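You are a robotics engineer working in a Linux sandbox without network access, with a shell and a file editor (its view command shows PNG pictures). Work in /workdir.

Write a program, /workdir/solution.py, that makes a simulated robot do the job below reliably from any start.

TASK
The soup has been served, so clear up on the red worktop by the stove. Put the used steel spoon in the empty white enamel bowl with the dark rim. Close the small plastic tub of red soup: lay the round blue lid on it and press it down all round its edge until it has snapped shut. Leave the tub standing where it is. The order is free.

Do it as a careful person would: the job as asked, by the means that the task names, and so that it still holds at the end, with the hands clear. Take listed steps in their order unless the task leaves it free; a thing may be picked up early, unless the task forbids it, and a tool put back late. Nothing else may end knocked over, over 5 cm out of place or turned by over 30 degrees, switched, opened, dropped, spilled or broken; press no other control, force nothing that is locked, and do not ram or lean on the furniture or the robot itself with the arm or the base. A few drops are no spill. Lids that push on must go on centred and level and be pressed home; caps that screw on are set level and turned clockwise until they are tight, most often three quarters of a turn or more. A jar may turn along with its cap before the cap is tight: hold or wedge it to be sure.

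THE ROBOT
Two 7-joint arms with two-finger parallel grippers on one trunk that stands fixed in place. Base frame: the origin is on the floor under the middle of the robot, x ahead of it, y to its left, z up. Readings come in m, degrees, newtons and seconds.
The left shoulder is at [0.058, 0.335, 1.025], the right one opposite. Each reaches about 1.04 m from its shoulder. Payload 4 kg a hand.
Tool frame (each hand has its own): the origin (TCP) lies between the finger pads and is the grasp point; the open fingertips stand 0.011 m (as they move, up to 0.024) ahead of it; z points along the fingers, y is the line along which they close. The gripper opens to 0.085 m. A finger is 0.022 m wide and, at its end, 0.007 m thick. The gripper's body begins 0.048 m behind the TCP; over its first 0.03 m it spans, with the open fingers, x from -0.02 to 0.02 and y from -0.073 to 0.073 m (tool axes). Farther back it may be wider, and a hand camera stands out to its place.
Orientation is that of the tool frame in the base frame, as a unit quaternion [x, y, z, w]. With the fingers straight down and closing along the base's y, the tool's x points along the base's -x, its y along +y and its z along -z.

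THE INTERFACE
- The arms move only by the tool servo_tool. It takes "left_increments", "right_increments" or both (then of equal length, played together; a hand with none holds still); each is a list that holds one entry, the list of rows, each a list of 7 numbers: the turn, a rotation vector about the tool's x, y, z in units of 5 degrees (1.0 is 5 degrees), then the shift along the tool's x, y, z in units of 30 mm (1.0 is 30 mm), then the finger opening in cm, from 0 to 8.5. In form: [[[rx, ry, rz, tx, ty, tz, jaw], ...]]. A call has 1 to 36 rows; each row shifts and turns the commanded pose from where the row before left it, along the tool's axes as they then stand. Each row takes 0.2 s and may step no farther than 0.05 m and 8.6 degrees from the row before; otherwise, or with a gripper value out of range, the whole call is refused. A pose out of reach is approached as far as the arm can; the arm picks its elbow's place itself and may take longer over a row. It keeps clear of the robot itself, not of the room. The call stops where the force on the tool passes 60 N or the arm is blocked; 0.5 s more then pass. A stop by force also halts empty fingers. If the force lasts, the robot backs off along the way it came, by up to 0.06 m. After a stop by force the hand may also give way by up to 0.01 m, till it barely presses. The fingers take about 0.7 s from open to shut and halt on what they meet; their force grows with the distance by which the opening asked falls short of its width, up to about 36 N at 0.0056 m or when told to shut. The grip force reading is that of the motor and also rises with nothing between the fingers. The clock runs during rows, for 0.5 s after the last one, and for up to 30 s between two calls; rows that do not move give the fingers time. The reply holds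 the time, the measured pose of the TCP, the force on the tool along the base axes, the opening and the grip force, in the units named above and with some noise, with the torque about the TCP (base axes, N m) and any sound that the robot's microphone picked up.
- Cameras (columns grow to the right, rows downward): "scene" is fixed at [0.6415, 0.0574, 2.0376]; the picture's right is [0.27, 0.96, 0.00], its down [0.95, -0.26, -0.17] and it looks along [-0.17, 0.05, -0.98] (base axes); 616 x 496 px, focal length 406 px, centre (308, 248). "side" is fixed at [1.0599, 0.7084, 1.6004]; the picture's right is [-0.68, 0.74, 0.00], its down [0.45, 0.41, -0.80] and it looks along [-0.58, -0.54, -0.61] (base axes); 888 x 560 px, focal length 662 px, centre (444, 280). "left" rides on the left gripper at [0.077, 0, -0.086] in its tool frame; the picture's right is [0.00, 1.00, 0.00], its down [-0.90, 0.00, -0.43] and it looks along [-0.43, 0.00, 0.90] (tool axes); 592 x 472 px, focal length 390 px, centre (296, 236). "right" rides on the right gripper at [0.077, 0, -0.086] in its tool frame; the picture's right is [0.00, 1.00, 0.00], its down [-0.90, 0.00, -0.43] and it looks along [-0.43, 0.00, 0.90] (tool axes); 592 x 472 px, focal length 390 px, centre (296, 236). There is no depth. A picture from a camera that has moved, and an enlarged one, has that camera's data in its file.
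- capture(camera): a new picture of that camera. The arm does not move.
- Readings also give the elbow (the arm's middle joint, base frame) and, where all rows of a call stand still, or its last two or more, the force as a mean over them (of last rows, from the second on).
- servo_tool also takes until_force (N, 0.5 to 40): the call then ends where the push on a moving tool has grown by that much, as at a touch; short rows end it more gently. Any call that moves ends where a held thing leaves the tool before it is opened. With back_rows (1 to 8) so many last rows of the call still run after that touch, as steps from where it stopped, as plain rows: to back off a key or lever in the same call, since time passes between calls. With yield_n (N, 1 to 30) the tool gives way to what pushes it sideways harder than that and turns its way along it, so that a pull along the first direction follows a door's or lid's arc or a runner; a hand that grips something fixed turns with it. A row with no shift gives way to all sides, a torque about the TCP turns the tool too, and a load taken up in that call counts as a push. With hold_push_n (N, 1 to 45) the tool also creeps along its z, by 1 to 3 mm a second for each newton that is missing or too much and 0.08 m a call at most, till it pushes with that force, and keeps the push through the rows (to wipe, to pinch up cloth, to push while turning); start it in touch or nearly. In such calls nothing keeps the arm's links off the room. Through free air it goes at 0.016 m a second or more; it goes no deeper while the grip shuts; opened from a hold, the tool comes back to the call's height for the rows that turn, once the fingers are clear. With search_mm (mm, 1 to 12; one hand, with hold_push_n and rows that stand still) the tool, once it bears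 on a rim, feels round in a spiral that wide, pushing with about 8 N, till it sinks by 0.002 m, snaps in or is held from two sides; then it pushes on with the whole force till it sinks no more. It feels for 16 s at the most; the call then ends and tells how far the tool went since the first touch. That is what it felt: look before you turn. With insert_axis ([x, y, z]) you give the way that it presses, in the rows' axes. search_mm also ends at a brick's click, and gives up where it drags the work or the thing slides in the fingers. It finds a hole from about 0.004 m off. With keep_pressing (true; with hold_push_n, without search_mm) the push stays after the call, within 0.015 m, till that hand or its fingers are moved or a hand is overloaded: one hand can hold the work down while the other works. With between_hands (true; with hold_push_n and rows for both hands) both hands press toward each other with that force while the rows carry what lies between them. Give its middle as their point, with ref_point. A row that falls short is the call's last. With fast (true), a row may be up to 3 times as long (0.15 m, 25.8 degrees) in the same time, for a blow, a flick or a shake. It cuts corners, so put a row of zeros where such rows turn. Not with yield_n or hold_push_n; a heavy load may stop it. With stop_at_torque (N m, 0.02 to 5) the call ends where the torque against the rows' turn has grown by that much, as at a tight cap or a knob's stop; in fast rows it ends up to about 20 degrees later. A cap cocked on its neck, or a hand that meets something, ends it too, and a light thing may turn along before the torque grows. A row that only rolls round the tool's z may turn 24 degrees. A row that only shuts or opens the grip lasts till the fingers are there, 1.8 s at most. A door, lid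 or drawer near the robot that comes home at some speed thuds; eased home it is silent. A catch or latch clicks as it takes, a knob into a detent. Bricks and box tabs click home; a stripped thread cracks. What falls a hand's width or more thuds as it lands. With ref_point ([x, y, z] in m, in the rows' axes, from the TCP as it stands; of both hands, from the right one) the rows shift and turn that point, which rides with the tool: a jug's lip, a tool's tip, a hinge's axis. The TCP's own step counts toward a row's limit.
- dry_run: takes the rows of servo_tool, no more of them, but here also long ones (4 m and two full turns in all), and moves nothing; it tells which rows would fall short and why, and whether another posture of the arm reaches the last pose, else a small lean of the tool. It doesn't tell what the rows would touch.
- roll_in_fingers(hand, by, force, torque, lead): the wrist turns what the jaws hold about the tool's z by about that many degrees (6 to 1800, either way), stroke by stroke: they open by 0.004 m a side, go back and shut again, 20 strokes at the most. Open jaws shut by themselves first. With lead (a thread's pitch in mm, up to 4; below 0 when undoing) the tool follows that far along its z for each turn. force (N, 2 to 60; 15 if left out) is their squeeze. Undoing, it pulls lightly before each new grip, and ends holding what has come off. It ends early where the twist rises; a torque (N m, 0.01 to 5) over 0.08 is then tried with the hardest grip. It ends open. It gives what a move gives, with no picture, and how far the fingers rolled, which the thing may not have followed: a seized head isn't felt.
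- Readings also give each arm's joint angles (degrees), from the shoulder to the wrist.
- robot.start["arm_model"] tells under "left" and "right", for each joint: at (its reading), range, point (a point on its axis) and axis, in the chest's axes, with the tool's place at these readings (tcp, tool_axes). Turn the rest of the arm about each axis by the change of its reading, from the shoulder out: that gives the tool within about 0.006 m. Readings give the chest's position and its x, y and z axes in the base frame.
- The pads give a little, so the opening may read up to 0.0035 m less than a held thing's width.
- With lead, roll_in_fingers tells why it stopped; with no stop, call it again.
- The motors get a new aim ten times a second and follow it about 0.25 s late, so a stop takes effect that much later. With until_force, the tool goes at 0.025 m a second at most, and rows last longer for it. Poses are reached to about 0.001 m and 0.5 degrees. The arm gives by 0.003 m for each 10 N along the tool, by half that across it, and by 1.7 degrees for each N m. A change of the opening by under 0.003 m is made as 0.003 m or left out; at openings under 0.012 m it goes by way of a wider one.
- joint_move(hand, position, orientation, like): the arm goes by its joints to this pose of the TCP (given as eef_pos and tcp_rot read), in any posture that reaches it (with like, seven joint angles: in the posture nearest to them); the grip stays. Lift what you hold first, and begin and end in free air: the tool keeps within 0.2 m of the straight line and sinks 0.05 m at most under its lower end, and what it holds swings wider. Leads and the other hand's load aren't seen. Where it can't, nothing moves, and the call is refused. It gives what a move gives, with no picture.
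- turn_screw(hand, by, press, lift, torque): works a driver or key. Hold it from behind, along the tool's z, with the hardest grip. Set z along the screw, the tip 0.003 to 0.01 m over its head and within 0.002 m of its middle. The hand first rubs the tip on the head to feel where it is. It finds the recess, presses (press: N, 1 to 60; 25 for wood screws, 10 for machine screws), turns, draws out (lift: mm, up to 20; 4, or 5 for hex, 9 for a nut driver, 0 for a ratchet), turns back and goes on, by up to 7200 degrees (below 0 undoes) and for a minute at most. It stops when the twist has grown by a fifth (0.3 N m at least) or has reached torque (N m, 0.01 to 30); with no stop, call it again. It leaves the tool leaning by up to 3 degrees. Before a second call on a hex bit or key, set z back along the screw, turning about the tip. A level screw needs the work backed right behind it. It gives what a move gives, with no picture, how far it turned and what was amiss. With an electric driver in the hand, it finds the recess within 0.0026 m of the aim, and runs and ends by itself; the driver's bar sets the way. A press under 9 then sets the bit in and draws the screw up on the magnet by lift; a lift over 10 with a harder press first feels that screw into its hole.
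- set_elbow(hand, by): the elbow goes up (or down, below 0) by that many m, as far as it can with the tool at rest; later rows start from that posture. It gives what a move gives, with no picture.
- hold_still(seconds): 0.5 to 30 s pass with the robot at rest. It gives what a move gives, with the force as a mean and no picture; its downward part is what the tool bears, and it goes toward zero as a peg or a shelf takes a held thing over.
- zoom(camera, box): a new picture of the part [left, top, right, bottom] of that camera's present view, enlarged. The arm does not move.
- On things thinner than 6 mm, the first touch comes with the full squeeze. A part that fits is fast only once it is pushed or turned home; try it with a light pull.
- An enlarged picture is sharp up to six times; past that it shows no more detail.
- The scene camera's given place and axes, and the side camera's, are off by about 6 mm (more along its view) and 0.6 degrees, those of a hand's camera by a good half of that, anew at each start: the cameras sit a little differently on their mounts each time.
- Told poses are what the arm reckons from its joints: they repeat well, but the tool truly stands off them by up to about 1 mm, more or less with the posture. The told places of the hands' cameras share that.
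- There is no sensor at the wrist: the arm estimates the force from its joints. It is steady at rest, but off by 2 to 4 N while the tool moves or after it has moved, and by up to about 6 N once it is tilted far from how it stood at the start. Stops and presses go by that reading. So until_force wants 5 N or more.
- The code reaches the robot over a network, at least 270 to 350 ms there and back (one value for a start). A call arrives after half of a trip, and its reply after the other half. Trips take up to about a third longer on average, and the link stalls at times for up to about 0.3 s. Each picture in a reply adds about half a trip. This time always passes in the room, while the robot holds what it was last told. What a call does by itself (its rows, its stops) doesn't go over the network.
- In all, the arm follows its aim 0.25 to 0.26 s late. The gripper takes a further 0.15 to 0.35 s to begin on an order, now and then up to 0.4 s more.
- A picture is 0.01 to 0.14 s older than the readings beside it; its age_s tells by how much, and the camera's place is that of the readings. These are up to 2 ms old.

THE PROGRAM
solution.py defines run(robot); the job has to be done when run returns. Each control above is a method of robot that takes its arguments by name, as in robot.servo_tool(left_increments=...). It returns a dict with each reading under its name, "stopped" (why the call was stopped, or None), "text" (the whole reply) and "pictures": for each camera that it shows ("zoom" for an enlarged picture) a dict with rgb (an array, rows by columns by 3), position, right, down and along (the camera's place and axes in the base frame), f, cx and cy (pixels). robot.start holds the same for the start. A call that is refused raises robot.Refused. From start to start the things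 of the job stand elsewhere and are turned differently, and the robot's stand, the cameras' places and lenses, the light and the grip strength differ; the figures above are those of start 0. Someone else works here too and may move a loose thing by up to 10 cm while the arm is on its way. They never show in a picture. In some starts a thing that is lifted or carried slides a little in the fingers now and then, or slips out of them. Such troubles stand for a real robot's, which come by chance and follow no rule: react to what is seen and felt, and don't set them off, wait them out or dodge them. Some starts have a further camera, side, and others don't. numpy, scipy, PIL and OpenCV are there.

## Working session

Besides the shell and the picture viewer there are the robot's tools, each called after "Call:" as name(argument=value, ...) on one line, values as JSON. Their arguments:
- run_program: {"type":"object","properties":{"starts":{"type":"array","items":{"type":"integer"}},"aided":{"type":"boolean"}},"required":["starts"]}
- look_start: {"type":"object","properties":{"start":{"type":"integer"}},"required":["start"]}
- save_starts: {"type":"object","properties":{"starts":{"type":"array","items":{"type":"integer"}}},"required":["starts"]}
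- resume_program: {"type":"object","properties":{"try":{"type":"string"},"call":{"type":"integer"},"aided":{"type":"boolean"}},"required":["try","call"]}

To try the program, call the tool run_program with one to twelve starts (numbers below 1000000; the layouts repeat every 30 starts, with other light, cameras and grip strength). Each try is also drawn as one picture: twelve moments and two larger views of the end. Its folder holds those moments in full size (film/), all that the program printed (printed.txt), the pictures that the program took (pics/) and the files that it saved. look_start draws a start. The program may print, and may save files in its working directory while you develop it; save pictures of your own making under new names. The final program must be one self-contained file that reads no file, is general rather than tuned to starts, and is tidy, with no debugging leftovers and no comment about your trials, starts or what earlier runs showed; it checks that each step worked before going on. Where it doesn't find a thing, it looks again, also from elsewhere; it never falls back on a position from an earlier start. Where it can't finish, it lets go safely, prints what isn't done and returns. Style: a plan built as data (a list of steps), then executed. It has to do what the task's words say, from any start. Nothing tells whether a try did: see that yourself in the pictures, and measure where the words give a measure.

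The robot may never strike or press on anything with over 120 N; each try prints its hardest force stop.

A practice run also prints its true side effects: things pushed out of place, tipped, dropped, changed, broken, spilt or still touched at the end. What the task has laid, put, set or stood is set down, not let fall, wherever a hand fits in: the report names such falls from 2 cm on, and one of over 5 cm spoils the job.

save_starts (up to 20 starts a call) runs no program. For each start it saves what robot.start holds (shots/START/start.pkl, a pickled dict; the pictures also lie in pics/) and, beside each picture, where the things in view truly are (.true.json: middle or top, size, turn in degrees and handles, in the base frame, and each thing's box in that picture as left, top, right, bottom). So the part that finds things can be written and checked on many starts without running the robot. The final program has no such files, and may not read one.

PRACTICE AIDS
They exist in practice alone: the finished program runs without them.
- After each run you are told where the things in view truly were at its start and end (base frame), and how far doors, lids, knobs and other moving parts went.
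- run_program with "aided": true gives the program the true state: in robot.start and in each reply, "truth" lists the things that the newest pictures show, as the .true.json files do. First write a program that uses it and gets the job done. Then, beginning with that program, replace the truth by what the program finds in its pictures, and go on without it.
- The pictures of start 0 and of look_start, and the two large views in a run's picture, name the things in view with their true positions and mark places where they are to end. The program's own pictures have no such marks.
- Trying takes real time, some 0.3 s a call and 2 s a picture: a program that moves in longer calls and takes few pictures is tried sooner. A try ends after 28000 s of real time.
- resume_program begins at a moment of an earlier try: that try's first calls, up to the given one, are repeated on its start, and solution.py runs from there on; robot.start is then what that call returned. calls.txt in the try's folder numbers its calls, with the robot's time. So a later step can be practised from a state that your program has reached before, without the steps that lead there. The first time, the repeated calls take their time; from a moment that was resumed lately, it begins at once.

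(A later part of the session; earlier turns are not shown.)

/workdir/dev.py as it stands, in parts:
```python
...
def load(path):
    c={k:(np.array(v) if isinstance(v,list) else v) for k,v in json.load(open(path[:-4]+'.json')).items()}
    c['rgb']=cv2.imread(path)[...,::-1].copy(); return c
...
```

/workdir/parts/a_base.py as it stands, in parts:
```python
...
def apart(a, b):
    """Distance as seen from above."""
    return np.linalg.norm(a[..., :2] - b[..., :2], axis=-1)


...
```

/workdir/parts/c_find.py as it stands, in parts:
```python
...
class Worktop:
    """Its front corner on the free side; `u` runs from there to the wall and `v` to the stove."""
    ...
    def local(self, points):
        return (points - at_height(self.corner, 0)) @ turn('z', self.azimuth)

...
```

View /workdir/start0/pics/000_scene.png

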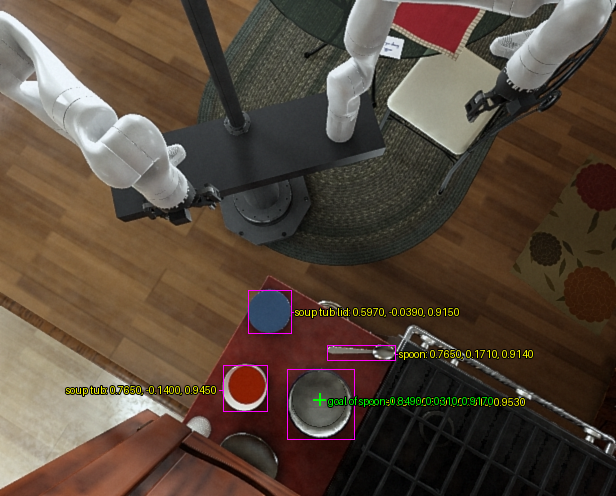

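View /workdir/start0/pics/000_side.png

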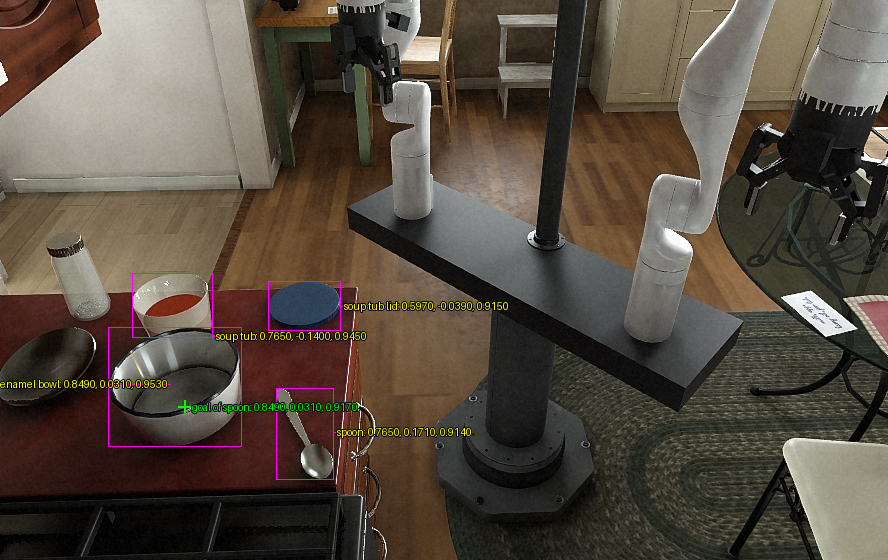

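```bash
cd /workdir; ls runs; cat t_plan2.py; python3 -c "
import pickle,numpy as np
np.set_printoptions(suppress=True,precision=3)
L=pickle.load(open('tmp/layouts.pkl','rb'))
print(type(L)); 
k=list(L)[0] if isinstance(L,dict) else 0
print(L[k])
"; for d in runs/01[0-6]*; do echo $d; wc -l $d/solution.py; done
```

```text
003_start0
004_start0
005_start0
006_start0
007_start0
008_start0
009_start0
010_start0
011_start0
012_start0
013_start0
014_start12
015_start12
016_start0
017_start0
import sys
exec(''.join(open(f'parts/{p}.py').read() for p in('a_base','b_view','c_find','d_arm','e_spoonplan')))
import dev,time,pickle
L=pickle.load(open('tmp/layouts.pkl','rb'))
for s in map(int,sys.argv[1:]):
    d=dev.start(s); l=L[s]; top=Worktop(l['corner'],-45.)
    room=Room(top,[(l['lid'],LID),(l['tub'],TUB)],l['bowl'])
    pl=spoon_placings(l['bowl'],l['tub'],top)
    for uv in((0.05,0.24),):
      for h in('left','right'):
        ch=Chain(d['arm_model'][h],np.array(d['chest position']),np.array(d['chest axes'])); o=''
        for yaw in range(-180,180,30):
            r=plan_spoon(ch,room,Spoon(top.point(*uv,TOP_Z),yaw),pl)
            o+=' %4d:%s'%(yaw,'%.1f'%r[0] if r else '---')
        print(s,uv,h[0],o,flush=True)
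<class 'dict'>
{'corner': array([ 0.498, -0.018,  0.91 ]), 'lid': array([ 0.597, -0.039,  0.92 ]), 'tub': array([ 0.765, -0.14 ,  0.98 ]), 'bowl': array([0.849, 0.031, 0.994]), 'spoon': (array([0.765, 0.171, 0.91 ]), 73.0)}
runs/010_start0
110 runs/010_start0/solution.py
runs/011_start0
105 runs/011_start0/solution.py
runs/012_start0
102 runs/012_start0/solution.py
runs/013_start0
100 runs/013_start0/solution.py
runs/014_start12
100 runs/014_start12/solution.py
runs/015_start12
108 runs/015_start12/solution.py
runs/016_start0
102 runs/016_start0/solution.py
```

```bash
cd /workdir; cat lib0.py | head -80; for d in runs/0{09,10,11,12,13,16}*; do echo "=== $d"; diff lib0.py $d/solution.py | grep '^>' | cut -c3- | tail -32; done
```

```text
import numpy as np, cv2, pickle
from scipy.spatial.transform import Rotation as Rot
def unit(v):
    v=np.asarray(v,float); return v/np.linalg.norm(v)
def frame(z,y):
    z=unit(z); y=unit(np.asarray(y,float)-np.dot(y,z)*z); return np.column_stack([np.cross(y,z),y,z])
def tilt_frame(az,pitch,roll=0):
    # fingers point toward azimuth az, pitch degrees from straight down; roll about own z
    R0=np.array([[-1,0,0],[0,1,0],[0,0,-1.]])
    return Rot.from_euler('z',az,degrees=True).as_matrix()@Rot.from_euler('y',-pitch,degrees=True).as_matrix()@R0@Rot.from_euler('z',roll,degrees=True).as_matrix()
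class B:
    def __init__(s,robot):
        s.r=robot; s.last=robot.start; s.jaw={'left':8.5,'right':8.5}; s.n=0; s.cmd={h:s.pose(h) for h in s.jaw}
    def pose(s,h): return np.array(s.last[h+'_eef_pos']),Rot.from_quat(s.last[h+'_tcp_rot']).as_matrix()
    def rows(s,h,ways,step=0.04,turn=8,n=None):
        p,R=s.cmd[h]; out=[]
        for w in ways:
            q,S=np.array(w[0],float),w[1]; jaw=w[2] if len(w)>2 else s.jaw[h]
            rv=Rot.from_matrix(R.T@S).as_rotvec()
            k=n or max(1,int(np.ceil(max(np.linalg.norm(q-p)/step,np.degrees(np.linalg.norm(rv))/turn))))
            d=(q-p)/k; dR=Rot.from_rotvec(rv/k).as_matrix()
            for i in range(k):
                out.append([*(np.degrees(rv/k)/5),*(R.T@d/0.03),jaw]); R=R@dR
            p=q; s.jaw[h]=jaw
        s.cmd[h]=(p,R)
        return [[float(x) for x in r] for r in out]
    def go(s,h,ways,step=0.04,turn=8,**kw):
        rows=s.rows(h,ways,step,turn)
        for i in range(0,len(rows),36):
            s.last=s.r.servo_tool(**{h+'_increments':[rows[i:i+36]]},**kw)
            if s.last['stopped']: print('STOP',s.last['stopped']); s.cmd[h]=s.pose(h); break
        p,R=s.pose(h)
        print('go',h,np.round(ways[-1][0],4),'err',np.round((p-ways[-1][0])*1000,1),round(np.degrees(Rot.from_matrix(R.T@ways[-1][1]).magnitude()),2),s.last[h+'_force'],s.extra())
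        return s.last
    def truth(s):
        t=s.r.start['truth']
        return {x['name']:x for x in (t['things'] if isinstance(t,dict) else t)}
def proj(c,P):
    d=np.asarray(P,float)-c['position']; z=d@c['along']
    return np.stack([c['cx']+c['f']*(d@c['right'])/z,c['cy']+c['f']*(d@c['down'])/z],-1)
=== runs/009_start0
def ext(g): return 0.0102+np.sqrt(0.0571**2-(g/2-0.005)**2)-0.043
class E(B):
    def T(s,tag=''):
        r=s.r.capture(camera='scene'); T={t['name']:t for t in r['truth']}
        print('TRUTH',tag,{k:(t['centre'],t['tilt'],t['foot_top_z']) for k,t in T.items() if 'tub' in k}); return T
    def zoomat(s,cam,P,r):
        c=s.r.start['pictures'][cam] if cam in('scene','side') and cam in s.r.start['pictures'] else s.r.capture(camera=cam)['pictures'][cam]
        u=proj(c,P); k=r*c['f']/((P-c['position'])@c['along']); H,W=c['rgb'].shape[:2]
        return s.r.zoom(camera=cam,box=[int(max(0,u[0]-k)),int(max(0,u[1]-k)),int(min(W,u[0]+k)),int(min(H,u[1]+k))])
    def jm(s,h,p,R,like=None):
        kw={} if like is None else {'like':[float(x) for x in like]}
        s.last=s.r.joint_move(hand=h,position=[float(x) for x in p],orientation=[float(x) for x in Rot.from_matrix(R).as_quat()],**kw)
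        print('jm',np.round(s.pose(h)[0]-p,4),s.last[h+'_joint angles'],s.last[h+'_elbow'],s.last['stopped'],s.last['time'])
    def jaws(s,h,cm):
        s.jaw[h]=cm; s.last=s.r.servo_tool(**{h+'_increments':[[[0,0,0,0,0,0,cm]]]}); print('jaws',s.last[h+'_finger_gap'],s.last[h+'_grip_force'],s.last[h+'_force'],s.extra())
    def extra(s): return [l for l in s.last['text'].split('\n') if not l.startswith(('left_','right_','chest','time','right joints','left joints'))]
def run(robot):
    b=E(robot); h='right'
    c=robot.start['pictures']['scene']
    p=np.array([0.70,0.1,1.25]); v=unit(p-c['position'])
    z=unit(np.array([0.7,0.7,0])-v*(v@[0.7,0.7,0]))
    R=frame(z,np.cross(z,-v)); print(R)
    b.jm(h,p,R,like=[20,30,0,100,0,-40,0])
    out=[]
    for g,r,back in ((8.5,0.1,0.05),(1.4,0.1,0.05),(1.4,0.04,0.0),(0,0.2,0.15)):
        b.jaws(h,g); P,S=b.pose(h)
        out.append((b.zoomat('scene',P-z*back,r)['pictures']['zoom'],P,S,'y'))
    R=R@Rot.from_euler('z',90,degrees=True).as_matrix()
    b.go(h,[(p,R)])
    for r,back in ((0.04,0),(0.2,0.13)):
        P,S=b.pose(h); out.append((b.zoomat('scene',P-z*back,r)['pictures']['zoom'],P,S,'x'))
    pickle.dump(out,open('hand.pkl','wb'))
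=== runs/010_start0
        return s.r.zoom(camera=cam,box=[int(max(0,u[0]-k)),int(max(0,u[1]-k)),int(min(W,u[0]+k)),int(min(H,u[1]+k))])
    def jm(s,h,p,R,like=None):
        kw={} if like is None else {'like':[float(x) for x in like]}
        s.last=s.r.joint_move(hand=h,position=[float(x) for x in p],orientation=[float(x) for x in Rot.from_matrix(R).as_quat()],**kw)
        s.cmd[h]=(np.array(p),R)
        print('jm',np.round(s.pose(h)[0]-p,4),s.last[h+'_joint angles'],s.last[h+'_elbow'],s.last['stopped'],s.last['time'])
    def jaws(s,h,cm):
        s.jaw[h]=cm; s.last=s.r.servo_tool(**{h+'_increments':[[[0,0,0,0,0,0,cm]]]}); print('jaws',s.last[h+'_finger_gap'],s.last[h+'_grip_force'],s.last[h+'_force'],s.extra())
    def extra(s): return [l for l in s.last['text'].split('\n') if not l.startswith(('left_','right_','chest','time','right joints','left joints'))]
def run(robot):
    b=E(robot); h='right'; b.jaw[h]=3.5
    lid=np.array([0.5805,-0.056,0.915]); tub=np.array([0.765,-0.14,0.945])
    R=tilt_frame(60,90,90); a=R[:,2]; d=0.015
    p=lid-a*(0.058+0.024-d)
    b.go(h,[(p,R)],step=0.01)
    b.jaws(h,0)
    R2=tilt_frame(60,93,90); a2=R2[:,2]; up=R2[:,1]*np.sign(R2[2,1])
    def tip(r,z,R=R2): # fingertip middle at radius r
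        N=tub-a*r; N[2]=z
        return N-R[:,2]*0.024
    b.go(h,[(p+Z*0.1,R),(tip(0.058,1.015),R2)],step=0.02)
    def look(tag):
        robot.zoom(camera='right',box=[150,80,400,400]); b.zoomat('side',tub+Z*0.03,0.07); b.T(tag)
    b.go(h,[(tip(0.058,0.987),R2)],step=0.003); look('down')
    b.jaws(h,1.4)
    b.go(h,[(tip(0.058,0.977),R2,2.6)],step=0.002); look('open')
    b.go(h,[(tip(0.085,0.977),R2)],step=0.004)
    b.jaws(h,0); look('out')
    b.go(h,[(tip(0.063,0.977),R2)],step=0.002); look('push1')
    b.go(h,[(tip(0.058,0.977),R2)],step=0.001); look('push2')
    b.go(h,[(tip(0.056,0.977),R2)],step=0.001); 
    b.go(h,[(tip(0.08,0.977),R2)],step=0.004); look('end')
=== runs/011_start0
        r=s.r.capture(camera='scene'); T={t['name']:t for t in r['truth']}
        print('TRUTH',tag,{k:(t['centre'],t['tilt'],t['foot_top_z']) for k,t in T.items() if 'tub' in k}); return T
    def zoomat(s,cam,P,r):
        c=s.r.start['pictures'][cam] if cam in('scene','side') and cam in s.r.start['pictures'] else s.r.capture(camera=cam)['pictures'][cam]
        u=proj(c,P); k=r*c['f']/((P-c['position'])@c['along']); H,W=c['rgb'].shape[:2]
        return s.r.zoom(camera=cam,box=[int(max(0,u[0]-k)),int(max(0,u[1]-k)),int(min(W,u[0]+k)),int(min(H,u[1]+k))])
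    def jm(s,h,p,R,like=None):
        kw={} if like is None else {'like':[float(x) for x in like]}
        s.last=s.r.joint_move(hand=h,position=[float(x) for x in p],orientation=[float(x) for x in Rot.from_matrix(R).as_quat()],**kw)
        s.cmd[h]=(np.array(p),R)
        print('jm',np.round(s.pose(h)[0]-p,4),s.last[h+'_joint angles'],s.last[h+'_elbow'],s.last['stopped'],s.last['time'])
    def jaws(s,h,cm):
        s.jaw[h]=cm; s.last=s.r.servo_tool(**{h+'_increments':[[[0,0,0,0,0,0,cm]]]}); print('jaws',s.last[h+'_finger_gap'],s.last[h+'_grip_force'],s.last[h+'_force'],s.extra())
    def extra(s): return [l for l in s.last['text'].split('\n') if not l.startswith(('left_','right_','chest','time','right joints','left joints'))]
def run(robot):
    b=E(robot); h='right'; b.jaw[h]=0
    tub=np.array([0.765,-0.139,0.985])
    p,R=b.cmd[h]
    b.go(h,[(p+Z*0.08,R)])
    R=tilt_frame(15,25,180)
    def tcp(c): return c+Z*0.004-R@np.array([-0.007,0,0.020])
    b.jm(h,tcp(tub+Z*0.05),R,like=[15,50,0,50,0,60,0])
    for k in range(2):
        an=np.radians(195+180*k); c=tub+0.045*np.array([np.cos(an),np.sin(an),0])
        b.go(h,[(tcp(c+Z*0.01),R)])
        b.go(h,[(tcp(c+Z*0.001),R)],step=0.003)
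        for i in range(0,11):
            b.go(h,[(tcp(c-Z*0.001*i),R)],step=0.001)
            if -b.last['right_force'][2]<-38: break
        b.T('pressed')
        b.go(h,[(tcp(c+Z*0.015),R)],step=0.004)
        b.T('free'); b.zoomat('side',tub,0.07)
=== runs/012_start0
def ext(g): return 0.0102+np.sqrt(0.0571**2-(g/2-0.005)**2)-0.043
class E(B):
    def T(s,tag=''):
        r=s.r.capture(camera='scene'); T={t['name']:t for t in r['truth']}
        print('TRUTH',tag,{k:(t['centre'],t['tilt'],t['foot_top_z']) for k,t in T.items() if 'tub' in k}); return T
    def zoomat(s,cam,P,r):
        c=s.r.start['pictures'][cam] if cam in('scene','side') and cam in s.r.start['pictures'] else s.r.capture(camera=cam)['pictures'][cam]
        u=proj(c,P); k=r*c['f']/((P-c['position'])@c['along']); H,W=c['rgb'].shape[:2]
        return s.r.zoom(camera=cam,box=[int(max(0,u[0]-k)),int(max(0,u[1]-k)),int(min(W,u[0]+k)),int(min(H,u[1]+k))])
    def jm(s,h,p,R,like=None):
        kw={} if like is None else {'like':[float(x) for x in like]}
        s.last=s.r.joint_move(hand=h,position=[float(x) for x in p],orientation=[float(x) for x in Rot.from_matrix(R).as_quat()],**kw)
        s.cmd[h]=(np.array(p),R)
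        print('jm',np.round(s.pose(h)[0]-p,4),s.last[h+'_joint angles'],s.last[h+'_elbow'],s.last['stopped'],s.last['time'])
    def jaws(s,h,cm):
        s.jaw[h]=cm; s.last=s.r.servo_tool(**{h+'_increments':[[[0,0,0,0,0,0,cm]]]}); print('jaws',s.last[h+'_finger_gap'],s.last[h+'_grip_force'],s.last[h+'_force'],s.extra())
    def extra(s): return [l for l in s.last['text'].split('\n') if not l.startswith(('left_','right_','chest','time','right joints','left joints'))]
def run(robot):
    b=E(robot); h='right'; b.jaw[h]=0
    tub=np.array([0.765,-0.139,0.985])
    R=tilt_frame(15,25,180)
    def tcp(c): return c+Z*0.004-R@np.array([-0.007,0,0.020])
    for an,r in ((0,0),(195,0.045),(15,0.045)):
        an=np.radians(an); c=tub+r*np.array([np.cos(an),np.sin(an),0])
        b.go(h,[(tcp(c+Z*0.01),R)])
        b.go(h,[(tcp(c+Z*0.0),R)],step=0.003)
        for i in range(1,9):
            b.go(h,[(tcp(c-Z*0.004*i),R)],step=0.002)
            if b.last['right_force'][2]>36: break
        b.T('pressed')
        b.go(h,[(tcp(c+Z*0.015),R)],step=0.004)
        b.T('free'); b.zoomat('side',tub,0.07)
=== runs/013_start0
        return q,np.linalg.norm(e)
U=unit([1,-1,0]); V=unit([1,1,0]); Z=np.array([0,0,1.])
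def ext(g): return 0.0102+np.sqrt(0.0571**2-(g/2-0.005)**2)-0.043
class E(B):
    def T(s,tag=''):
        r=s.r.capture(camera='scene'); T={t['name']:t for t in r['truth']}
        print('TRUTH',tag,{k:(t['centre'],t['tilt'],t['foot_top_z']) for k,t in T.items() if 'tub' in k}); return T
    def zoomat(s,cam,P,r):
        c=s.r.start['pictures'][cam] if cam in('scene','side') and cam in s.r.start['pictures'] else s.r.capture(camera=cam)['pictures'][cam]
        u=proj(c,P); k=r*c['f']/((P-c['position'])@c['along']); H,W=c['rgb'].shape[:2]
        return s.r.zoom(camera=cam,box=[int(max(0,u[0]-k)),int(max(0,u[1]-k)),int(min(W,u[0]+k)),int(min(H,u[1]+k))])
    def jm(s,h,p,R,like=None):
        kw={} if like is None else {'like':[float(x) for x in like]}
        s.last=s.r.joint_move(hand=h,position=[float(x) for x in p],orientation=[float(x) for x in Rot.from_matrix(R).as_quat()],**kw)
        s.cmd[h]=(np.array(p),R)
        print('jm',np.round(s.pose(h)[0]-p,4),s.last[h+'_joint angles'],s.last[h+'_elbow'],s.last['stopped'],s.last['time'])
    def jaws(s,h,cm):
        s.jaw[h]=cm; s.last=s.r.servo_tool(**{h+'_increments':[[[0,0,0,0,0,0,cm]]]}); print('jaws',s.last[h+'_finger_gap'],s.last[h+'_grip_force'],s.last[h+'_force'],s.extra())
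    def extra(s): return [l for l in s.last['text'].split('\n') if not l.startswith(('left_','right_','chest','time','right joints','left joints'))]
def run(robot):
    b=E(robot); h='left'; T=b.T()
    sp=np.array(T['spoon']['centre']); bowl=np.array(T['enamel bowl']['centre']); out={}
    out['scene_sp']=b.zoomat('scene',sp,0.1)['pictures']['zoom']
    out['scene_bowl']=b.zoomat('scene',bowl,0.1)['pictures']['zoom']
    def campose(pos,R): return pos-R@np.array([0.077,0,-0.086])
    R=tilt_frame(-40,90,90)
    b.jm(h,campose(sp+np.array([-0.26,0.06,0.12]),R),R)
    b.go(h,[(campose(sp+np.array([-0.26,0.06,0.004]),R),R)])
    robot.capture(camera=h)
    out['side_sp']=b.zoomat(h,sp,0.11)['pictures']['zoom']
    out['side_bowl']=b.zoomat(h,bowl,0.11)['pictures']['zoom']
    pickle.dump(out,open('geo.pkl','wb'))
=== runs/016_start0
def ext(g): return 0.0102+np.sqrt(0.0571**2-(g/2-0.005)**2)-0.043
class E(B):
    def T(s,tag=''):
        r=s.r.capture(camera='scene'); T={t['name']:t for t in r['truth']}
        print('TRUTH',tag,{k:(t['centre'],t['tilt'],t['foot_top_z']) for k,t in T.items() if 'tub' in k}); return T
    def zoomat(s,cam,P,r):
        c=s.r.start['pictures'][cam] if cam in('scene','side') and cam in s.r.start['pictures'] else s.r.capture(camera=cam)['pictures'][cam]
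        u=proj(c,P); k=r*c['f']/((P-c['position'])@c['along']); H,W=c['rgb'].shape[:2]
        return s.r.zoom(camera=cam,box=[int(max(0,u[0]-k)),int(max(0,u[1]-k)),int(min(W,u[0]+k)),int(min(H,u[1]+k))])
    def jm(s,h,p,R,like=None):
        kw={} if like is None else {'like':[float(x) for x in like]}
        s.last=s.r.joint_move(hand=h,position=[float(x) for x in p],orientation=[float(x) for x in Rot.from_matrix(R).as_quat()],**kw)
        s.cmd[h]=(np.array(p),R)
        print('jm',np.round(s.pose(h)[0]-p,4),s.last[h+'_joint angles'],s.last[h+'_elbow'],s.last['stopped'],s.last['time'])
    def jaws(s,h,cm):
        s.jaw[h]=cm; s.last=s.r.servo_tool(**{h+'_increments':[[[0,0,0,0,0,0,cm]]]}); print('jaws',s.last[h+'_finger_gap'],s.last[h+'_grip_force'],s.last[h+'_force'],s.extra())
    def extra(s): return [l for l in s.last['text'].split('\n') if not l.startswith(('left_','right_','chest','time','right joints','left joints'))]
def run(robot):
    b=E(robot); log=[]
    def rec(tag): 
        print(tag,b.last['left_joint angles'],b.last['left_elbow'],b.last['time']); log.append((tag,b.last['left_joint angles'],b.cmd['left']))
    print(robot.start['arm_model']['left'])
    b.jm('left',np.array([0.6,0.12,1.2]),tilt_frame(-45,35,180),[20,30,0,60,0,60,0]); rec('jm')
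    for p,R in [([0.68,0.15,1.05],tilt_frame(30,30,180)),([0.8,0.1,1.12],tilt_frame(-20,55,100)),([0.7,0.1,1.1],tilt_frame(-90,40,180)),([0.85,0.1,1.12],tilt_frame(-20,60,270)),([0.6,0.12,1.2],tilt_frame(-45,35,180))]:
        c=b.cmd['left']; rows=b.rows('left',[(p,R)]); b.cmd['left']=c
        r=robot.dry_run(left_increments=[rows]); print('DRY',{k:v for k,v in r.items() if k!='pictures'})
        b.go('left',[(p,R)]); rec('servo')
    c=b.cmd['left']; rows=b.rows('left',[([1.1,0.0,1.1],tilt_frame(-20,10,180))]); b.cmd['left']=c
    r=robot.dry_run(left_increments=[rows]); print('DRY',{k:v for k,v in r.items() if k!='pictures'})
    r=robot.dry_run(left_increments=[[[0,0,8,0,0,0,8.5]]*8]); print('DRY',{k:v for k,v in r.items() if k!='pictures'})
    robot.capture(camera='left')
    pickle.dump(log,open('log.pkl','wb'))
```

```bash
cd /workdir; python3 - <<'E'
import pickle,numpy as np
exec(''.join(open(f'parts/{p}.py').read() for p in('a_base','b_view','c_find')))
np.set_printoptions(suppress=True,precision=3)
L=pickle.load(open('tmp/layouts.pkl','rb'))
for s in range(30):
    l=L[s]; top=Worktop(l['corner'],-45.)
    print(s,l['corner'][:2],'lid',top.local(l['lid'])[:2],'tub',top.local(l['tub'])[:2],'bowl',top.local(l['bowl'])[:2],'spoon',top.local(l['spoon'][0])[:2],l['spoon'][1], 'lid-tub %.3f tub-bowl %.3f'%(apart(l['lid'],l['tub']),apart(l['tub'],l['bowl'])))
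E
```

```text
0 [ 0.498 -0.018] lid [0.085 0.055] tub [0.275 0.103] bowl [0.214 0.283] spoon [0.055 0.323] 73.0 lid-tub 0.196 tub-bowl 0.191
1 [ 0.43  -0.023] lid [0.161 0.09 ] tub [0.367 0.116] bowl [0.352 0.328] spoon [0.036 0.275] -128.0 lid-tub 0.207 tub-bowl 0.212
2 [ 0.431 -0.086] lid [0.158 0.086] tub [0.391 0.05 ] bowl [0.308 0.266] spoon [0.084 0.314] -105.0 lid-tub 0.236 tub-bowl 0.231
3 [ 0.466 -0.055] lid [0.151 0.089] tub [0.303 0.108] bowl [0.247 0.283] spoon [0.039 0.154] 38.0 lid-tub 0.153 tub-bowl 0.183
4 [0.395 0.021] lid [0.132 0.086] tub [0.291 0.053] bowl [0.297 0.289] spoon [0.105 0.28 ] -80.0 lid-tub 0.162 tub-bowl 0.236
5 [ 0.511 -0.031] lid [0.182 0.091] tub [0.354 0.055] bowl [0.33  0.327] spoon [0.079 0.33 ] 150.0 lid-tub 0.176 tub-bowl 0.273
6 [ 0.511 -0.025] lid [0.128 0.088] tub [0.313 0.084] bowl [0.296 0.275] spoon [0.043 0.301] -4.0 lid-tub 0.184 tub-bowl 0.192
7 [ 0.471 -0.06 ] lid [0.132 0.088] tub [0.317 0.07 ] bowl [0.303 0.303] spoon [0.042 0.26 ] 57.0 lid-tub 0.186 tub-bowl 0.234
8 [ 0.427 -0.017] lid [0.161 0.089] tub [0.367 0.15 ] bowl [0.312 0.325] spoon [0.132 0.326] 24.0 lid-tub 0.215 tub-bowl 0.184
9 [ 0.465 -0.054] lid [0.147 0.088] tub [0.278 0.098] bowl [0.29  0.292] spoon [0.054 0.26 ] 20.0 lid-tub 0.132 tub-bowl 0.195
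10 [ 0.507 -0.023] lid [0.174 0.088] tub [0.342 0.089] bowl [0.311 0.292] spoon [0.114 0.254] 22.0 lid-tub 0.168 tub-bowl 0.205
11 [0.464 0.02 ] lid [0.127 0.088] tub [0.314 0.064] bowl [0.305 0.303] spoon [0.106 0.268] -141.0 lid-tub 0.188 tub-bowl 0.240
12 [ 0.463 -0.052] lid [0.179 0.089] tub [0.312 0.085] bowl [0.329 0.324] spoon [0.135 0.276] -51.0 lid-tub 0.134 tub-bowl 0.240
13 [ 0.47  -0.054] lid [0.082 0.05 ] tub [0.272 0.049] bowl [0.265 0.312] spoon [0.085 0.323] 47.0 lid-tub 0.190 tub-bowl 0.263
14 [ 0.466 -0.055] lid [0.082 0.049] tub [0.233 0.077] bowl [0.266 0.271] spoon [0.084 0.303] -121.0 lid-tub 0.154 tub-bowl 0.197
15 [ 0.47  -0.059] lid [0.18  0.089] tub [0.365 0.109] bowl [0.355 0.314] spoon [0.131 0.331] -30.0 lid-tub 0.186 tub-bowl 0.206
16 [ 0.4   -0.057] lid [0.149 0.089] tub [0.344 0.17 ] bowl [0.297 0.322] spoon [0.137 0.339] 18.0 lid-tub 0.212 tub-bowl 0.159
17 [ 0.322 -0.049] lid [0.141 0.087] tub [0.291 0.104] bowl [0.293 0.323] spoon [0.072 0.326] 169.0 lid-tub 0.151 tub-bowl 0.219
18 [ 0.432 -0.02 ] lid [0.079 0.05 ] tub [0.254 0.058] bowl [0.238 0.28 ] spoon [0.087 0.218] -147.0 lid-tub 0.175 tub-bowl 0.223
19 [ 0.503 -0.024] lid [0.199 0.09 ] tub [0.386 0.077] bowl [0.309 0.324] spoon [0.081 0.305] 170.0 lid-tub 0.188 tub-bowl 0.259
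20 [ 0.431 -0.017] lid [0.083 0.053] tub [0.26  0.096] bowl [0.249 0.338] spoon [0.072 0.249] -172.0 lid-tub 0.182 tub-bowl 0.243
21 [ 0.464 -0.049] lid [0.138 0.087] tub [0.281 0.151] bowl [0.289 0.322] spoon [0.109 0.261] 8.0 lid-tub 0.156 tub-bowl 0.171
22 [ 0.472 -0.056] lid [0.169 0.087] tub [0.354 0.052] bowl [0.318 0.32 ] spoon [0.107 0.292] -166.0 lid-tub 0.189 tub-bowl 0.270
23 [ 0.469 -0.058] lid [0.18 0.09] tub [0.358 0.081] bowl [0.361 0.344] spoon [0.066 0.344] -95.0 lid-tub 0.178 tub-bowl 0.263
24 [ 0.468 -0.053] lid [0.134 0.087] tub [0.316 0.069] bowl [0.324 0.333] spoon [0.052 0.31 ] 43.0 lid-tub 0.183 tub-bowl 0.265
25 [ 0.472 -0.057] lid [0.194 0.089] tub [0.366 0.115] bowl [0.342 0.322] spoon [0.197 0.332] 22.0 lid-tub 0.175 tub-bowl 0.208
26 [ 0.467 -0.057] lid [0.114 0.089] tub [0.324 0.155] bowl [0.263 0.324] spoon [0.065 0.3  ] -103.0 lid-tub 0.220 tub-bowl 0.180
27 [ 0.433 -0.087] lid [0.157 0.086] tub [0.3   0.062] bowl [0.215 0.296] spoon [0.037 0.267] 35.0 lid-tub 0.145 tub-bowl 0.249
28 [ 0.466 -0.053] lid [0.083 0.056] tub [0.24  0.068] bowl [0.233 0.291] spoon [0.027 0.272] -138.0 lid-tub 0.157 tub-bowl 0.224
29 [ 0.501 -0.016] lid [0.194 0.087] tub [0.323 0.162] bowl [0.344 0.322] spoon [0.157 0.255] -137.0 lid-tub 0.149 tub-bowl 0.161
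```

```bash
cd /workdir; for d in runs/00{3,4,5,6,7,8}* runs/01{4,5}*; do echo "=== $d"; sed -n '/^def run/,$p' $d/solution.py; done; cat runs/010*/printed.txt | cut -c1-250; cat runs/012*/printed.txt | cut -c1-250
```

```text
=== runs/003_start0
def run(robot):
    b=B(robot); print(robot.start['truth'])
    T=b.truth()
    lid=np.array(T['soup tub lid']['centre']); tub=np.array(T['soup tub']['centre']); sp=np.array(T['spoon']['centre']); bowl=np.array(T['enamel bowl']['centre'])
    def zoomat(cam,P,r):
        c=robot.capture(camera=cam)['pictures'][cam]
        u=proj(c,P); k=r*c['f']/((P-c['position'])@c['along'])
        H,W=c['rgb'].shape[:2]
        z=robot.zoom(camera=cam,box=[int(max(0,u[0]-k)),int(max(0,u[1]-k)),int(min(W,u[0]+k)),int(min(H,u[1]+k))])
        print(z['text']); print({a:(v.shape if a=='rgb' else v) for a,v in z['pictures']['zoom'].items()})
    for P,r in ((lid,.08),(tub,.08),(sp,.11),(bowl,.11)):
        zoomat('side',P,r)
    r=b.go('right',[([0.6,-0.06,1.15],tilt_frame(10,0))]); print(r['text'])
    robot.capture(camera='right')
    r=b.go('right',[(lid+[-0.02,0,0.07],tilt_frame(10,0))])
    robot.capture(camera='right')
    r=b.go('right',[(lid+[-0.12,-0.05,0.1],tilt_frame(20,50))])
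    r=b.go('right',[(lid+[-0.12,-0.05,0.0],tilt_frame(20,90))])
    zoomat('right',lid,0.08)
    zoomat('right',tub,0.08)
    robot.capture(camera='scene')
=== runs/004_start0
def run(robot):
    b=E(robot); T=b.T(); h='right'
    lid=np.array(T['soup tub lid']['centre']); tub=np.array(T['soup tub']['centre'])
    corner=np.array([0.506,-0.021,0.91])
    R=tilt_frame(45,0,180)   # camera on the far side
    g=0.045; off=0.011+np.sqrt(0.058**2-(g/2)**2); z=0.91+0.003+ext(g)
    p=lid+V*(off+0.012); p[2]=z
    b.jm(h,p+Z*0.12,R,like=[28,42,0,55,0,82,15])
    b.jaws(h,g*100)
    b.go(h,[(p,R)])
    goal=lid+V*(0.028-(lid-corner)@V); q=goal+V*off; q[2]=z
    b.go(h,[(q,R)],step=0.006)
    b.zoomat('side',goal,0.1)
    b.go(h,[(q+V*0.005,R),(q+Z*0.12,R)])
    T=b.T('pushed'); lid=np.array(T['soup tub lid']['centre']); print(goal)
    R=tilt_frame(60,90,90); a=R[:,2]
    p=lid-a*(0.058+0.024-0.010)
    b.jm(h,p-a*0.05+Z*0.12,R,like=[-16,61,0,120,-100,95,-90])
    b.jaws(h,3.5)
    b.go(h,[(p-a*0.05,R)])
    robot.capture(camera='right')
    b.go(h,[(p,R)],step=0.01)
    robot.capture(camera='right'); b.zoomat('side',lid,0.1)
    b.jaws(h,0)
    robot.capture(camera='right'); b.zoomat('side',lid,0.1); b.T('gripped')
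    b.go(h,[(p+Z*0.11,R)],step=0.015)
    robot.capture(camera='right'); b.T('lifted')
    q=tub-a*0.072; q[2]=1.005
    b.go(h,[(q+Z*0.02,R),(q,R)],step=0.02)
    robot.capture(camera='right'); b.zoomat('side',tub+Z*0.04,0.1); b.zoomat('scene',tub+Z*0.04,0.1); b.T('over')
=== runs/005_start0
def run(robot):
    b=E(robot); T=b.T(); h='right'
    lid=np.array(T['soup tub lid']['centre']); tub=np.array(T['soup tub']['centre'])
    corner=np.array([0.506,-0.021,0.91])
    R=tilt_frame(45,20,180)
    g=0.045; sn,cs=np.sin(np.radians(20)),np.cos(np.radians(20)); z=0.91+0.003+ext(g)*cs+0.011*sn; off=np.sqrt(0.058**2-(g/2)**2)+0.011/cs-(z-0.92)*sn/cs
    p=lid+V*(off+0.012); p[2]=z
    b.jm(h,p+Z*0.08,R,like=[28,42,0,55,0,82,15])
    b.jaws(h,g*100)
    b.go(h,[(p,R)])
    goal=lid+V*(0.028-(lid-corner)@V); q=goal+V*off; q[2]=z
    b.go(h,[(q,R)],step=0.006)
    b.zoomat('side',goal,0.1)
    b.go(h,[(q+V*0.005,R),(q+Z*0.08,R)])
    T=b.T('pushed'); lid=np.array(T['soup tub lid']['centre']); print(goal)
    R=tilt_frame(60,90,90); a=R[:,2]
    p=lid-a*(0.058+0.024-0.010)
    b.jm(h,p-a*0.05+Z*0.12,R,like=[-16,61,0,120,-100,95,-90])
    b.jaws(h,3.5)
    b.go(h,[(p-a*0.05,R)])
    robot.capture(camera='right')
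    b.go(h,[(p,R)],step=0.01)
    robot.capture(camera='right'); b.zoomat('side',lid,0.1)
    b.jaws(h,0)
    robot.capture(camera='right'); b.zoomat('side',lid,0.1); b.T('gripped')
    b.go(h,[(p+Z*0.11,R)],step=0.015)
    robot.capture(camera='right'); b.T('lifted')
    q=tub-a*0.072; q[2]=1.005
    b.go(h,[(q+Z*0.02,R),(q,R)],step=0.02)
    robot.capture(camera='right'); b.zoomat('side',tub+Z*0.04,0.1); b.zoomat('scene',tub+Z*0.04,0.1); b.T('over')
=== runs/006_start0
def run(robot):
    b=E(robot); h='right'; b.jaw[h]=3.5
    lid=np.array([0.5805,-0.056,0.915]); tub=np.array([0.765,-0.14,0.945])
    R=tilt_frame(60,90,90); a=R[:,2]
    p=lid-a*(0.058+0.024-0.020)
    b.go(h,[(p,R)],step=0.01)
    b.jaws(h,0)
    b.go(h,[(p+Z*0.02+V*0.06,R)],step=0.015)
    for i in range(8):
        b.T(str(b.last['time'])); 
        if i in (0,7): robot.zoom(camera='right',box=[200,80,400,400])
        b.last=robot.hold_still(seconds=4); print(b.last['right_finger_gap'],b.last['right_force'],b.last['right_torque'])
=== runs/007_start0
def run(robot):
    b=E(robot); h='right'; b.jaw[h]=3.5
    lid=np.array([0.5805,-0.056,0.915]); tub=np.array([0.765,-0.14,0.945])
    R=tilt_frame(60,90,90); a=R[:,2]
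    p=lid-a*(0.058+0.024-0.020)
    b.go(h,[(p,R)],step=0.01)
    b.jaws(h,0)
    b.go(h,[(p+Z*0.1,R),(p+Z*0.1+V*0.06,R)],step=0.015)
    for i in range(8):
        b.T(str(b.last['time'])); 
        if i in (0,7): robot.zoom(camera='right',box=[200,80,400,400])
        b.last=robot.hold_still(seconds=4); print(b.last['right_finger_gap'],b.last['right_force'],b.last['right_torque'])
=== runs/008_start0
def run(robot):
    b=E(robot); h='right'; b.jaw[h]=3.5
    lid=np.array([0.5805,-0.056,0.915]); tub=np.array([0.765,-0.14,0.945])
    R=tilt_frame(60,90,90); a=R[:,2]; d=0.015
    p=lid-a*(0.058+0.024-d)
    b.go(h,[(p,R)],step=0.01)
    b.jaws(h,0)
    R2=tilt_frame(60,86,90); a2=R2[:,2]; up=R2[:,1]*np.sign(R2[2,1])
    def tcp(shift,zN): # near skirt bottom
        N=tub-a*(0.058-shift); N[2]=zN
        return N+up*0.005-a2*(0.024-d)
    b.go(h,[(p+Z*0.1,R),(tcp(0.003,1.015),R2)],step=0.02)
    def look(tag):
        robot.zoom(camera='right',box=[150,80,400,400]); b.zoomat('side',tub+Z*0.03,0.07); b.T(tag)
    look('above')
    b.go(h,[(tcp(0.003,0.991),R2)],step=0.003); look('down')
    b.go(h,[(tcp(0.0,0.991),R2)],step=0.001); look('hooked')
    b.jaws(h,1.4); look('open')
    b.go(h,[(tcp(-0.03,0.991),R2)],step=0.002); print(b.extra()); look('out')
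=== runs/014_start12
def run(robot):
    b=E(robot); h='right'; T=b.T()
    sp=np.array(T['spoon']['centre']); bowl=np.array(T['enamel bowl']['centre']); out={}
    out['scene_sp']=b.zoomat('scene',sp,0.1)['pictures']['zoom']
    out['scene_bowl']=b.zoomat('scene',bowl,0.1)['pictures']['zoom']
    def campose(pos,R): return pos-R@np.array([0.077,0,-0.086])
    R=tilt_frame(75,90,90)
    b.jm(h,np.array([0.52,-0.15,1.05]),R,like=[-16,61,0,120,-100,95,-90])
    b.go(h,[(np.array([0.52,-0.15,0.93]),R)])
    robot.capture(camera=h)
    out['side_sp']=b.zoomat(h,sp,0.11)['pictures']['zoom']
    out['side_bowl']=b.zoomat(h,bowl,0.11)['pictures']['zoom']
    pickle.dump(out,open('geo.pkl','wb'))
=== runs/015_start12
def run(robot):
    b=E(robot); h='left'
    def sp():
        t={t['name']:t for t in robot.capture(camera='scene')['truth']}.get('spoon'); print('SPOON',t and (t['centre'],t['yaw'],t['tilt'],t['foot_top_z'])); return t
    b.jaws(h,3.0); first=True
    for beta,s in ((12,-0.062),(30,-0.062),(55,-0.062),(20,-0.01),(50,-0.01)):
        print('==',beta,s)
        t=sp(); yaw=t['yaw']; e=np.array([np.cos(np.radians(yaw)),np.sin(np.radians(yaw)),0])
        R=tilt_frame(yaw,beta,180); c=np.r_[t['centre'][:2],0.91]+s*e
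        p=c+Z*0.004-R@np.array([-0.007,0,0.020])
        if first: b.jm(h,p+Z*0.02,R,like=[20,45,0,50,0,80,0]); first=False
        else: b.go(h,[(p+Z*0.02,R)])
        b.go(h,[(p+Z*0.004,R)],step=0.01)
        b.go(h,[(p-Z*0.012,R)],step=0.002,until_force=5)
        q=b.pose(h)[0]; print('touch',np.round(q-p,4))
        b.go(h,[(np.r_[p[:2],q[2]-0.002],R)])
        b.jaws(h,0)
        b.go(h,[(p+Z*0.03,R)],step=0.01); print(b.last['left_finger_gap']); sp()
        robot.hold_still(seconds=8)
        b.go(h,[(p+Z*0.03-e*0.05,R),(p+Z*0.03,R)]); sp()
        b.go(h,[(p+Z*0.002,R)],step=0.005); b.jaws(h,3.0); b.go(h,[(p+Z*0.02,R)])
go right [ 0.547 -0.114  0.915] err [-0.1 -0.5  0.5] 0.46 [1.5, -3.2, -2.7] []
jaws 0.0096 35.8 [1.1, -3.3, -0.5] []
go right [ 0.724  -0.211   1.0137] err [-0.2  0.2  1.2] 0.59 [1.7, -2.8, -2.5] []
go right [ 0.724  -0.211   0.9857] err [-0.9  0.1  2.6] 0.29 [2.5, -3.4, -0.8] []
TRUTH down {'soup tub': ([0.765, -0.14, 0.945], 0, [0.91, 0.98]), 'soup tub lid': ([0.757, -0.152, 0.986], 2, [0.979, 0.994])}
jaws 0.0143 0.1 [2.0, -2.7, -2.4] []
go right [ 0.724  -0.211   0.9757] err [-0.5  0.2  1.1] 0.42 [2.4, -2.9, -2.9] []
TRUTH open {'soup tub': ([0.765, -0.14, 0.945], 0, [0.91, 0.98]), 'soup tub lid': ([0.757, -0.153, 0.982], 7, [0.97, 0.995])}
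go right [ 0.7105 -0.2344  0.9757] err [-0.7  0.4  1.4] 0.37 [2.6, -2.3, -3.0] []
jaws 0.0 26.4 [2.6, -2.4, -3.1] []
TRUTH out {'soup tub': ([0.765, -0.14, 0.945], 0, [0.91, 0.98]), 'soup tub lid': ([0.757, -0.153, 0.982], 7, [0.97, 0.995])}
go right [ 0.7215 -0.2153  0.9757] err [-0.7  0.   1.3] 0.42 [3.2, -3.0, -2.2] []
TRUTH push1 {'soup tub': ([0.765, -0.14, 0.945], 0, [0.91, 0.98]), 'soup tub lid': ([0.76, -0.144, 0.982], 5, [0.971, 0.993])}
go right [ 0.724  -0.211   0.9757] err [-1.1 -0.   0.8] 0.42 [3.7, -3.2, -2.6] []
TRUTH push2 {'soup tub': ([0.765, -0.14, 0.945], 0, [0.91, 0.98]), 'soup tub lid': ([0.765, -0.14, 0.98], 0, [0.975, 0.985])}
go right [ 0.725  -0.2093  0.9757] err [-1.2 -0.3  1.1] 0.37 [2.8, -3.9, -2.6] []
go right [ 0.713  -0.23    0.9757] err [-0.7 -0.1  0.9] 0.37 [3.0, -2.6, -3.0] []
TRUTH end {'soup tub': ([0.765, -0.139, 0.945], 0, [0.91, 0.98]), 'soup tub lid': ([0.765, -0.139, 0.98], 0, [0.975, 0.985])}
go right [ 0.763  -0.1395  1.0201] err [ 0.2 -0.3  3.5] 0.3 [2.0, -0.8, -0.2] []
go right [ 0.763  -0.1395  1.0101] err [-0.1  0.   0.5] 0.12 [1.6, -1.6, -0.2] []
go right [ 0.763  -0.1395  1.0061] err [-0.1  0.   4.2] 0.19 [1.1, -1.8, 3.6] []
go right [ 0.763  -0.1395  1.0021] err [-0.1  0.   8. ] 0.53 [0.2, -2.1, 7.4] []
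go right [ 0.763  -0.1395  0.9981] err [ 0.3  0.  11.8] 0.66 [-1.3, -2.6, 11.0] []
go right [ 0.763  -0.1395  0.9941] err [ 0.4 -0.2 15.7] 1.01 [-0.7, -2.9, 14.4] []
go right [ 0.763  -0.1395  0.9901] err [ 0.3 -2.2 18.7] 1.0 [-3.0, -5.1, 17.4] ['heard: snap']
go right [ 0.763  -0.1395  0.9861] err [ 0.2 -2.2 22.6] 1.36 [-2.5, -4.4, 21.2] []
go right [ 0.763  -0.1395  0.9821] err [ 0.3 -2.1 26.6] 1.58 [-4.3, -5.0, 25.0] []
go right [ 0.763  -0.1395  0.9781] err [ 0.3 -2.  30.5] 1.94 [-5.4, -5.4, 29.0] []
TRUTH pressed {'soup tub': ([0.766, -0.139, 0.945], 0, [0.91, 0.98]), 'soup tub lid': ([0.766, -0.139, 0.978], 0, [0.973, 0.983])}
go right [ 0.763  -0.1395  1.0251] err [0.1 0.  0. ] 0.12 [0.8, -1.9, -1.3] []
TRUTH free {'soup tub': ([0.765, -0.139, 0.945], 0, [0.91, 0.98]), 'soup tub lid': ([0.765, -0.139, 0.978], 0, [0.973, 0.983])}
go right [ 0.7195 -0.1512  1.0201] err [-0.3 -0.3 -0.3] 0.19 [1.7, -1.0, 0.0] []
go right [ 0.7195 -0.1512  1.0101] err [-0.2 -0.  -0.7] 0.11 [1.3, -1.6, 0.1] []
go right [ 0.7195 -0.1512  1.0061] err [-0.3 -0.   3. ] 0.19 [0.1, -2.2, 4.3] []
go right [ 0.7195 -0.1512  1.0021] err [-0.3 -0.   6.9] 0.42 [-1.7, -2.7, 8.4] []
go right [ 0.7195 -0.1512  0.9981] err [ 0.   0.3 10.8] 0.56 [-3.3, -3.2, 12.6] []
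go right [ 0.7195 -0.1512  0.9941] err [ 0.   0.4 14.8] 0.9 [-2.2, -3.4, 15.6] []
go right [ 0.7195 -0.1512  0.9901] err [-0.1  0.3 18.7] 1.23 [-3.2, -3.2, 20.5] []
go right [ 0.7195 -0.1512  0.9861] err [ 0.   0.4 22.6] 1.48 [-4.4, -3.6, 24.9] []
go right [ 0.7195 -0.1512  0.9821] err [ 0.1  0.4 26.6] 1.72 [-5.8, -4.1, 27.8] []
go right [ 0.7195 -0.1512  0.9781] err [ 0.2  0.5 30.5] 1.95 [-7.0, -4.5, 31.6] []
TRUTH pressed {'soup tub': ([0.766, -0.139, 0.945], 0, [0.91, 0.98]), 'soup tub lid': ([0.766, -0.139, 0.978], 0, [0.973, 0.984])}
go right [ 0.7195 -0.1512  1.0251] err [-0.6 -0.2 -1.3] 0.12 [1.3, -1.0, -2.1] []
TRUTH free {'soup tub': ([0.766, -0.139, 0.945], 0, [0.91, 0.98]), 'soup tub lid': ([0.766, -0.139, 0.978], 0, [0.973, 0.983])}
go right [ 0.8064 -0.1279  1.0201] err [-0.3  0.2 -1.6] 0.2 [0.3, -0.4, -1.9] []
go right [ 0.8064 -0.1279  1.0101] err [-0.1  0.2 -0.7] 0.12 [0.6, -1.1, -0.6] []
go right [ 0.8064 -0.1279  1.0061] err [-0.2  0.2  3.1] 0.19 [0.2, -1.3, 2.7] []
go right [ 0.8064 -0.1279  1.0021] err [-0.1  0.2  7. ] 0.56 [-0.9, -1.7, 6.3] []
go right [ 0.8064 -0.1279  0.9981] err [ 0.2  0.3 10.9] 0.68 [-1.1, -1.9, 10.1] []
go right [ 0.8064 -0.1279  0.9941] err [-0.   0.2 14.8] 1.12 [-0.8, -1.7, 14.2] []
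go right [ 0.8064 -0.1279  0.9901] err [-0.   0.2 18.8] 1.23 [-1.0, -1.7, 17.1] []
go right [ 0.8064 -0.1279  0.9861] err [ 1.1  0.5 22.6] 1.61 [-0.8, -1.8, 20.9] []
go right [ 0.8064 -0.1279  0.9821] err [ 1.1  0.5 26.6] 1.97 [-1.0, -1.9, 24.1] []
go right [ 0.8064 -0.1279  0.9781] err [ 1.6  0.8 30.5] 2.19 [-0.3, -2.1, 26.5] []
TRUTH pressed {'soup tub': ([0.767, -0.138, 0.947], 2, [0.909, 0.984]), 'soup tub lid': ([0.768, -0.138, 0.98], 2, [0.972, 0.988])}
go right [ 0.8064 -0.1279  1.0251] err [-0.1 -0.3 -1.8] 0.12 [1.1, 0.2, -1.3] []
TRUTH free {'soup tub': ([0.766, -0.139, 0.945], 0, [0.91, 0.98]), 'soup tub lid': ([0.766, -0.139, 0.978], 0, [0.973, 0.983])}
```

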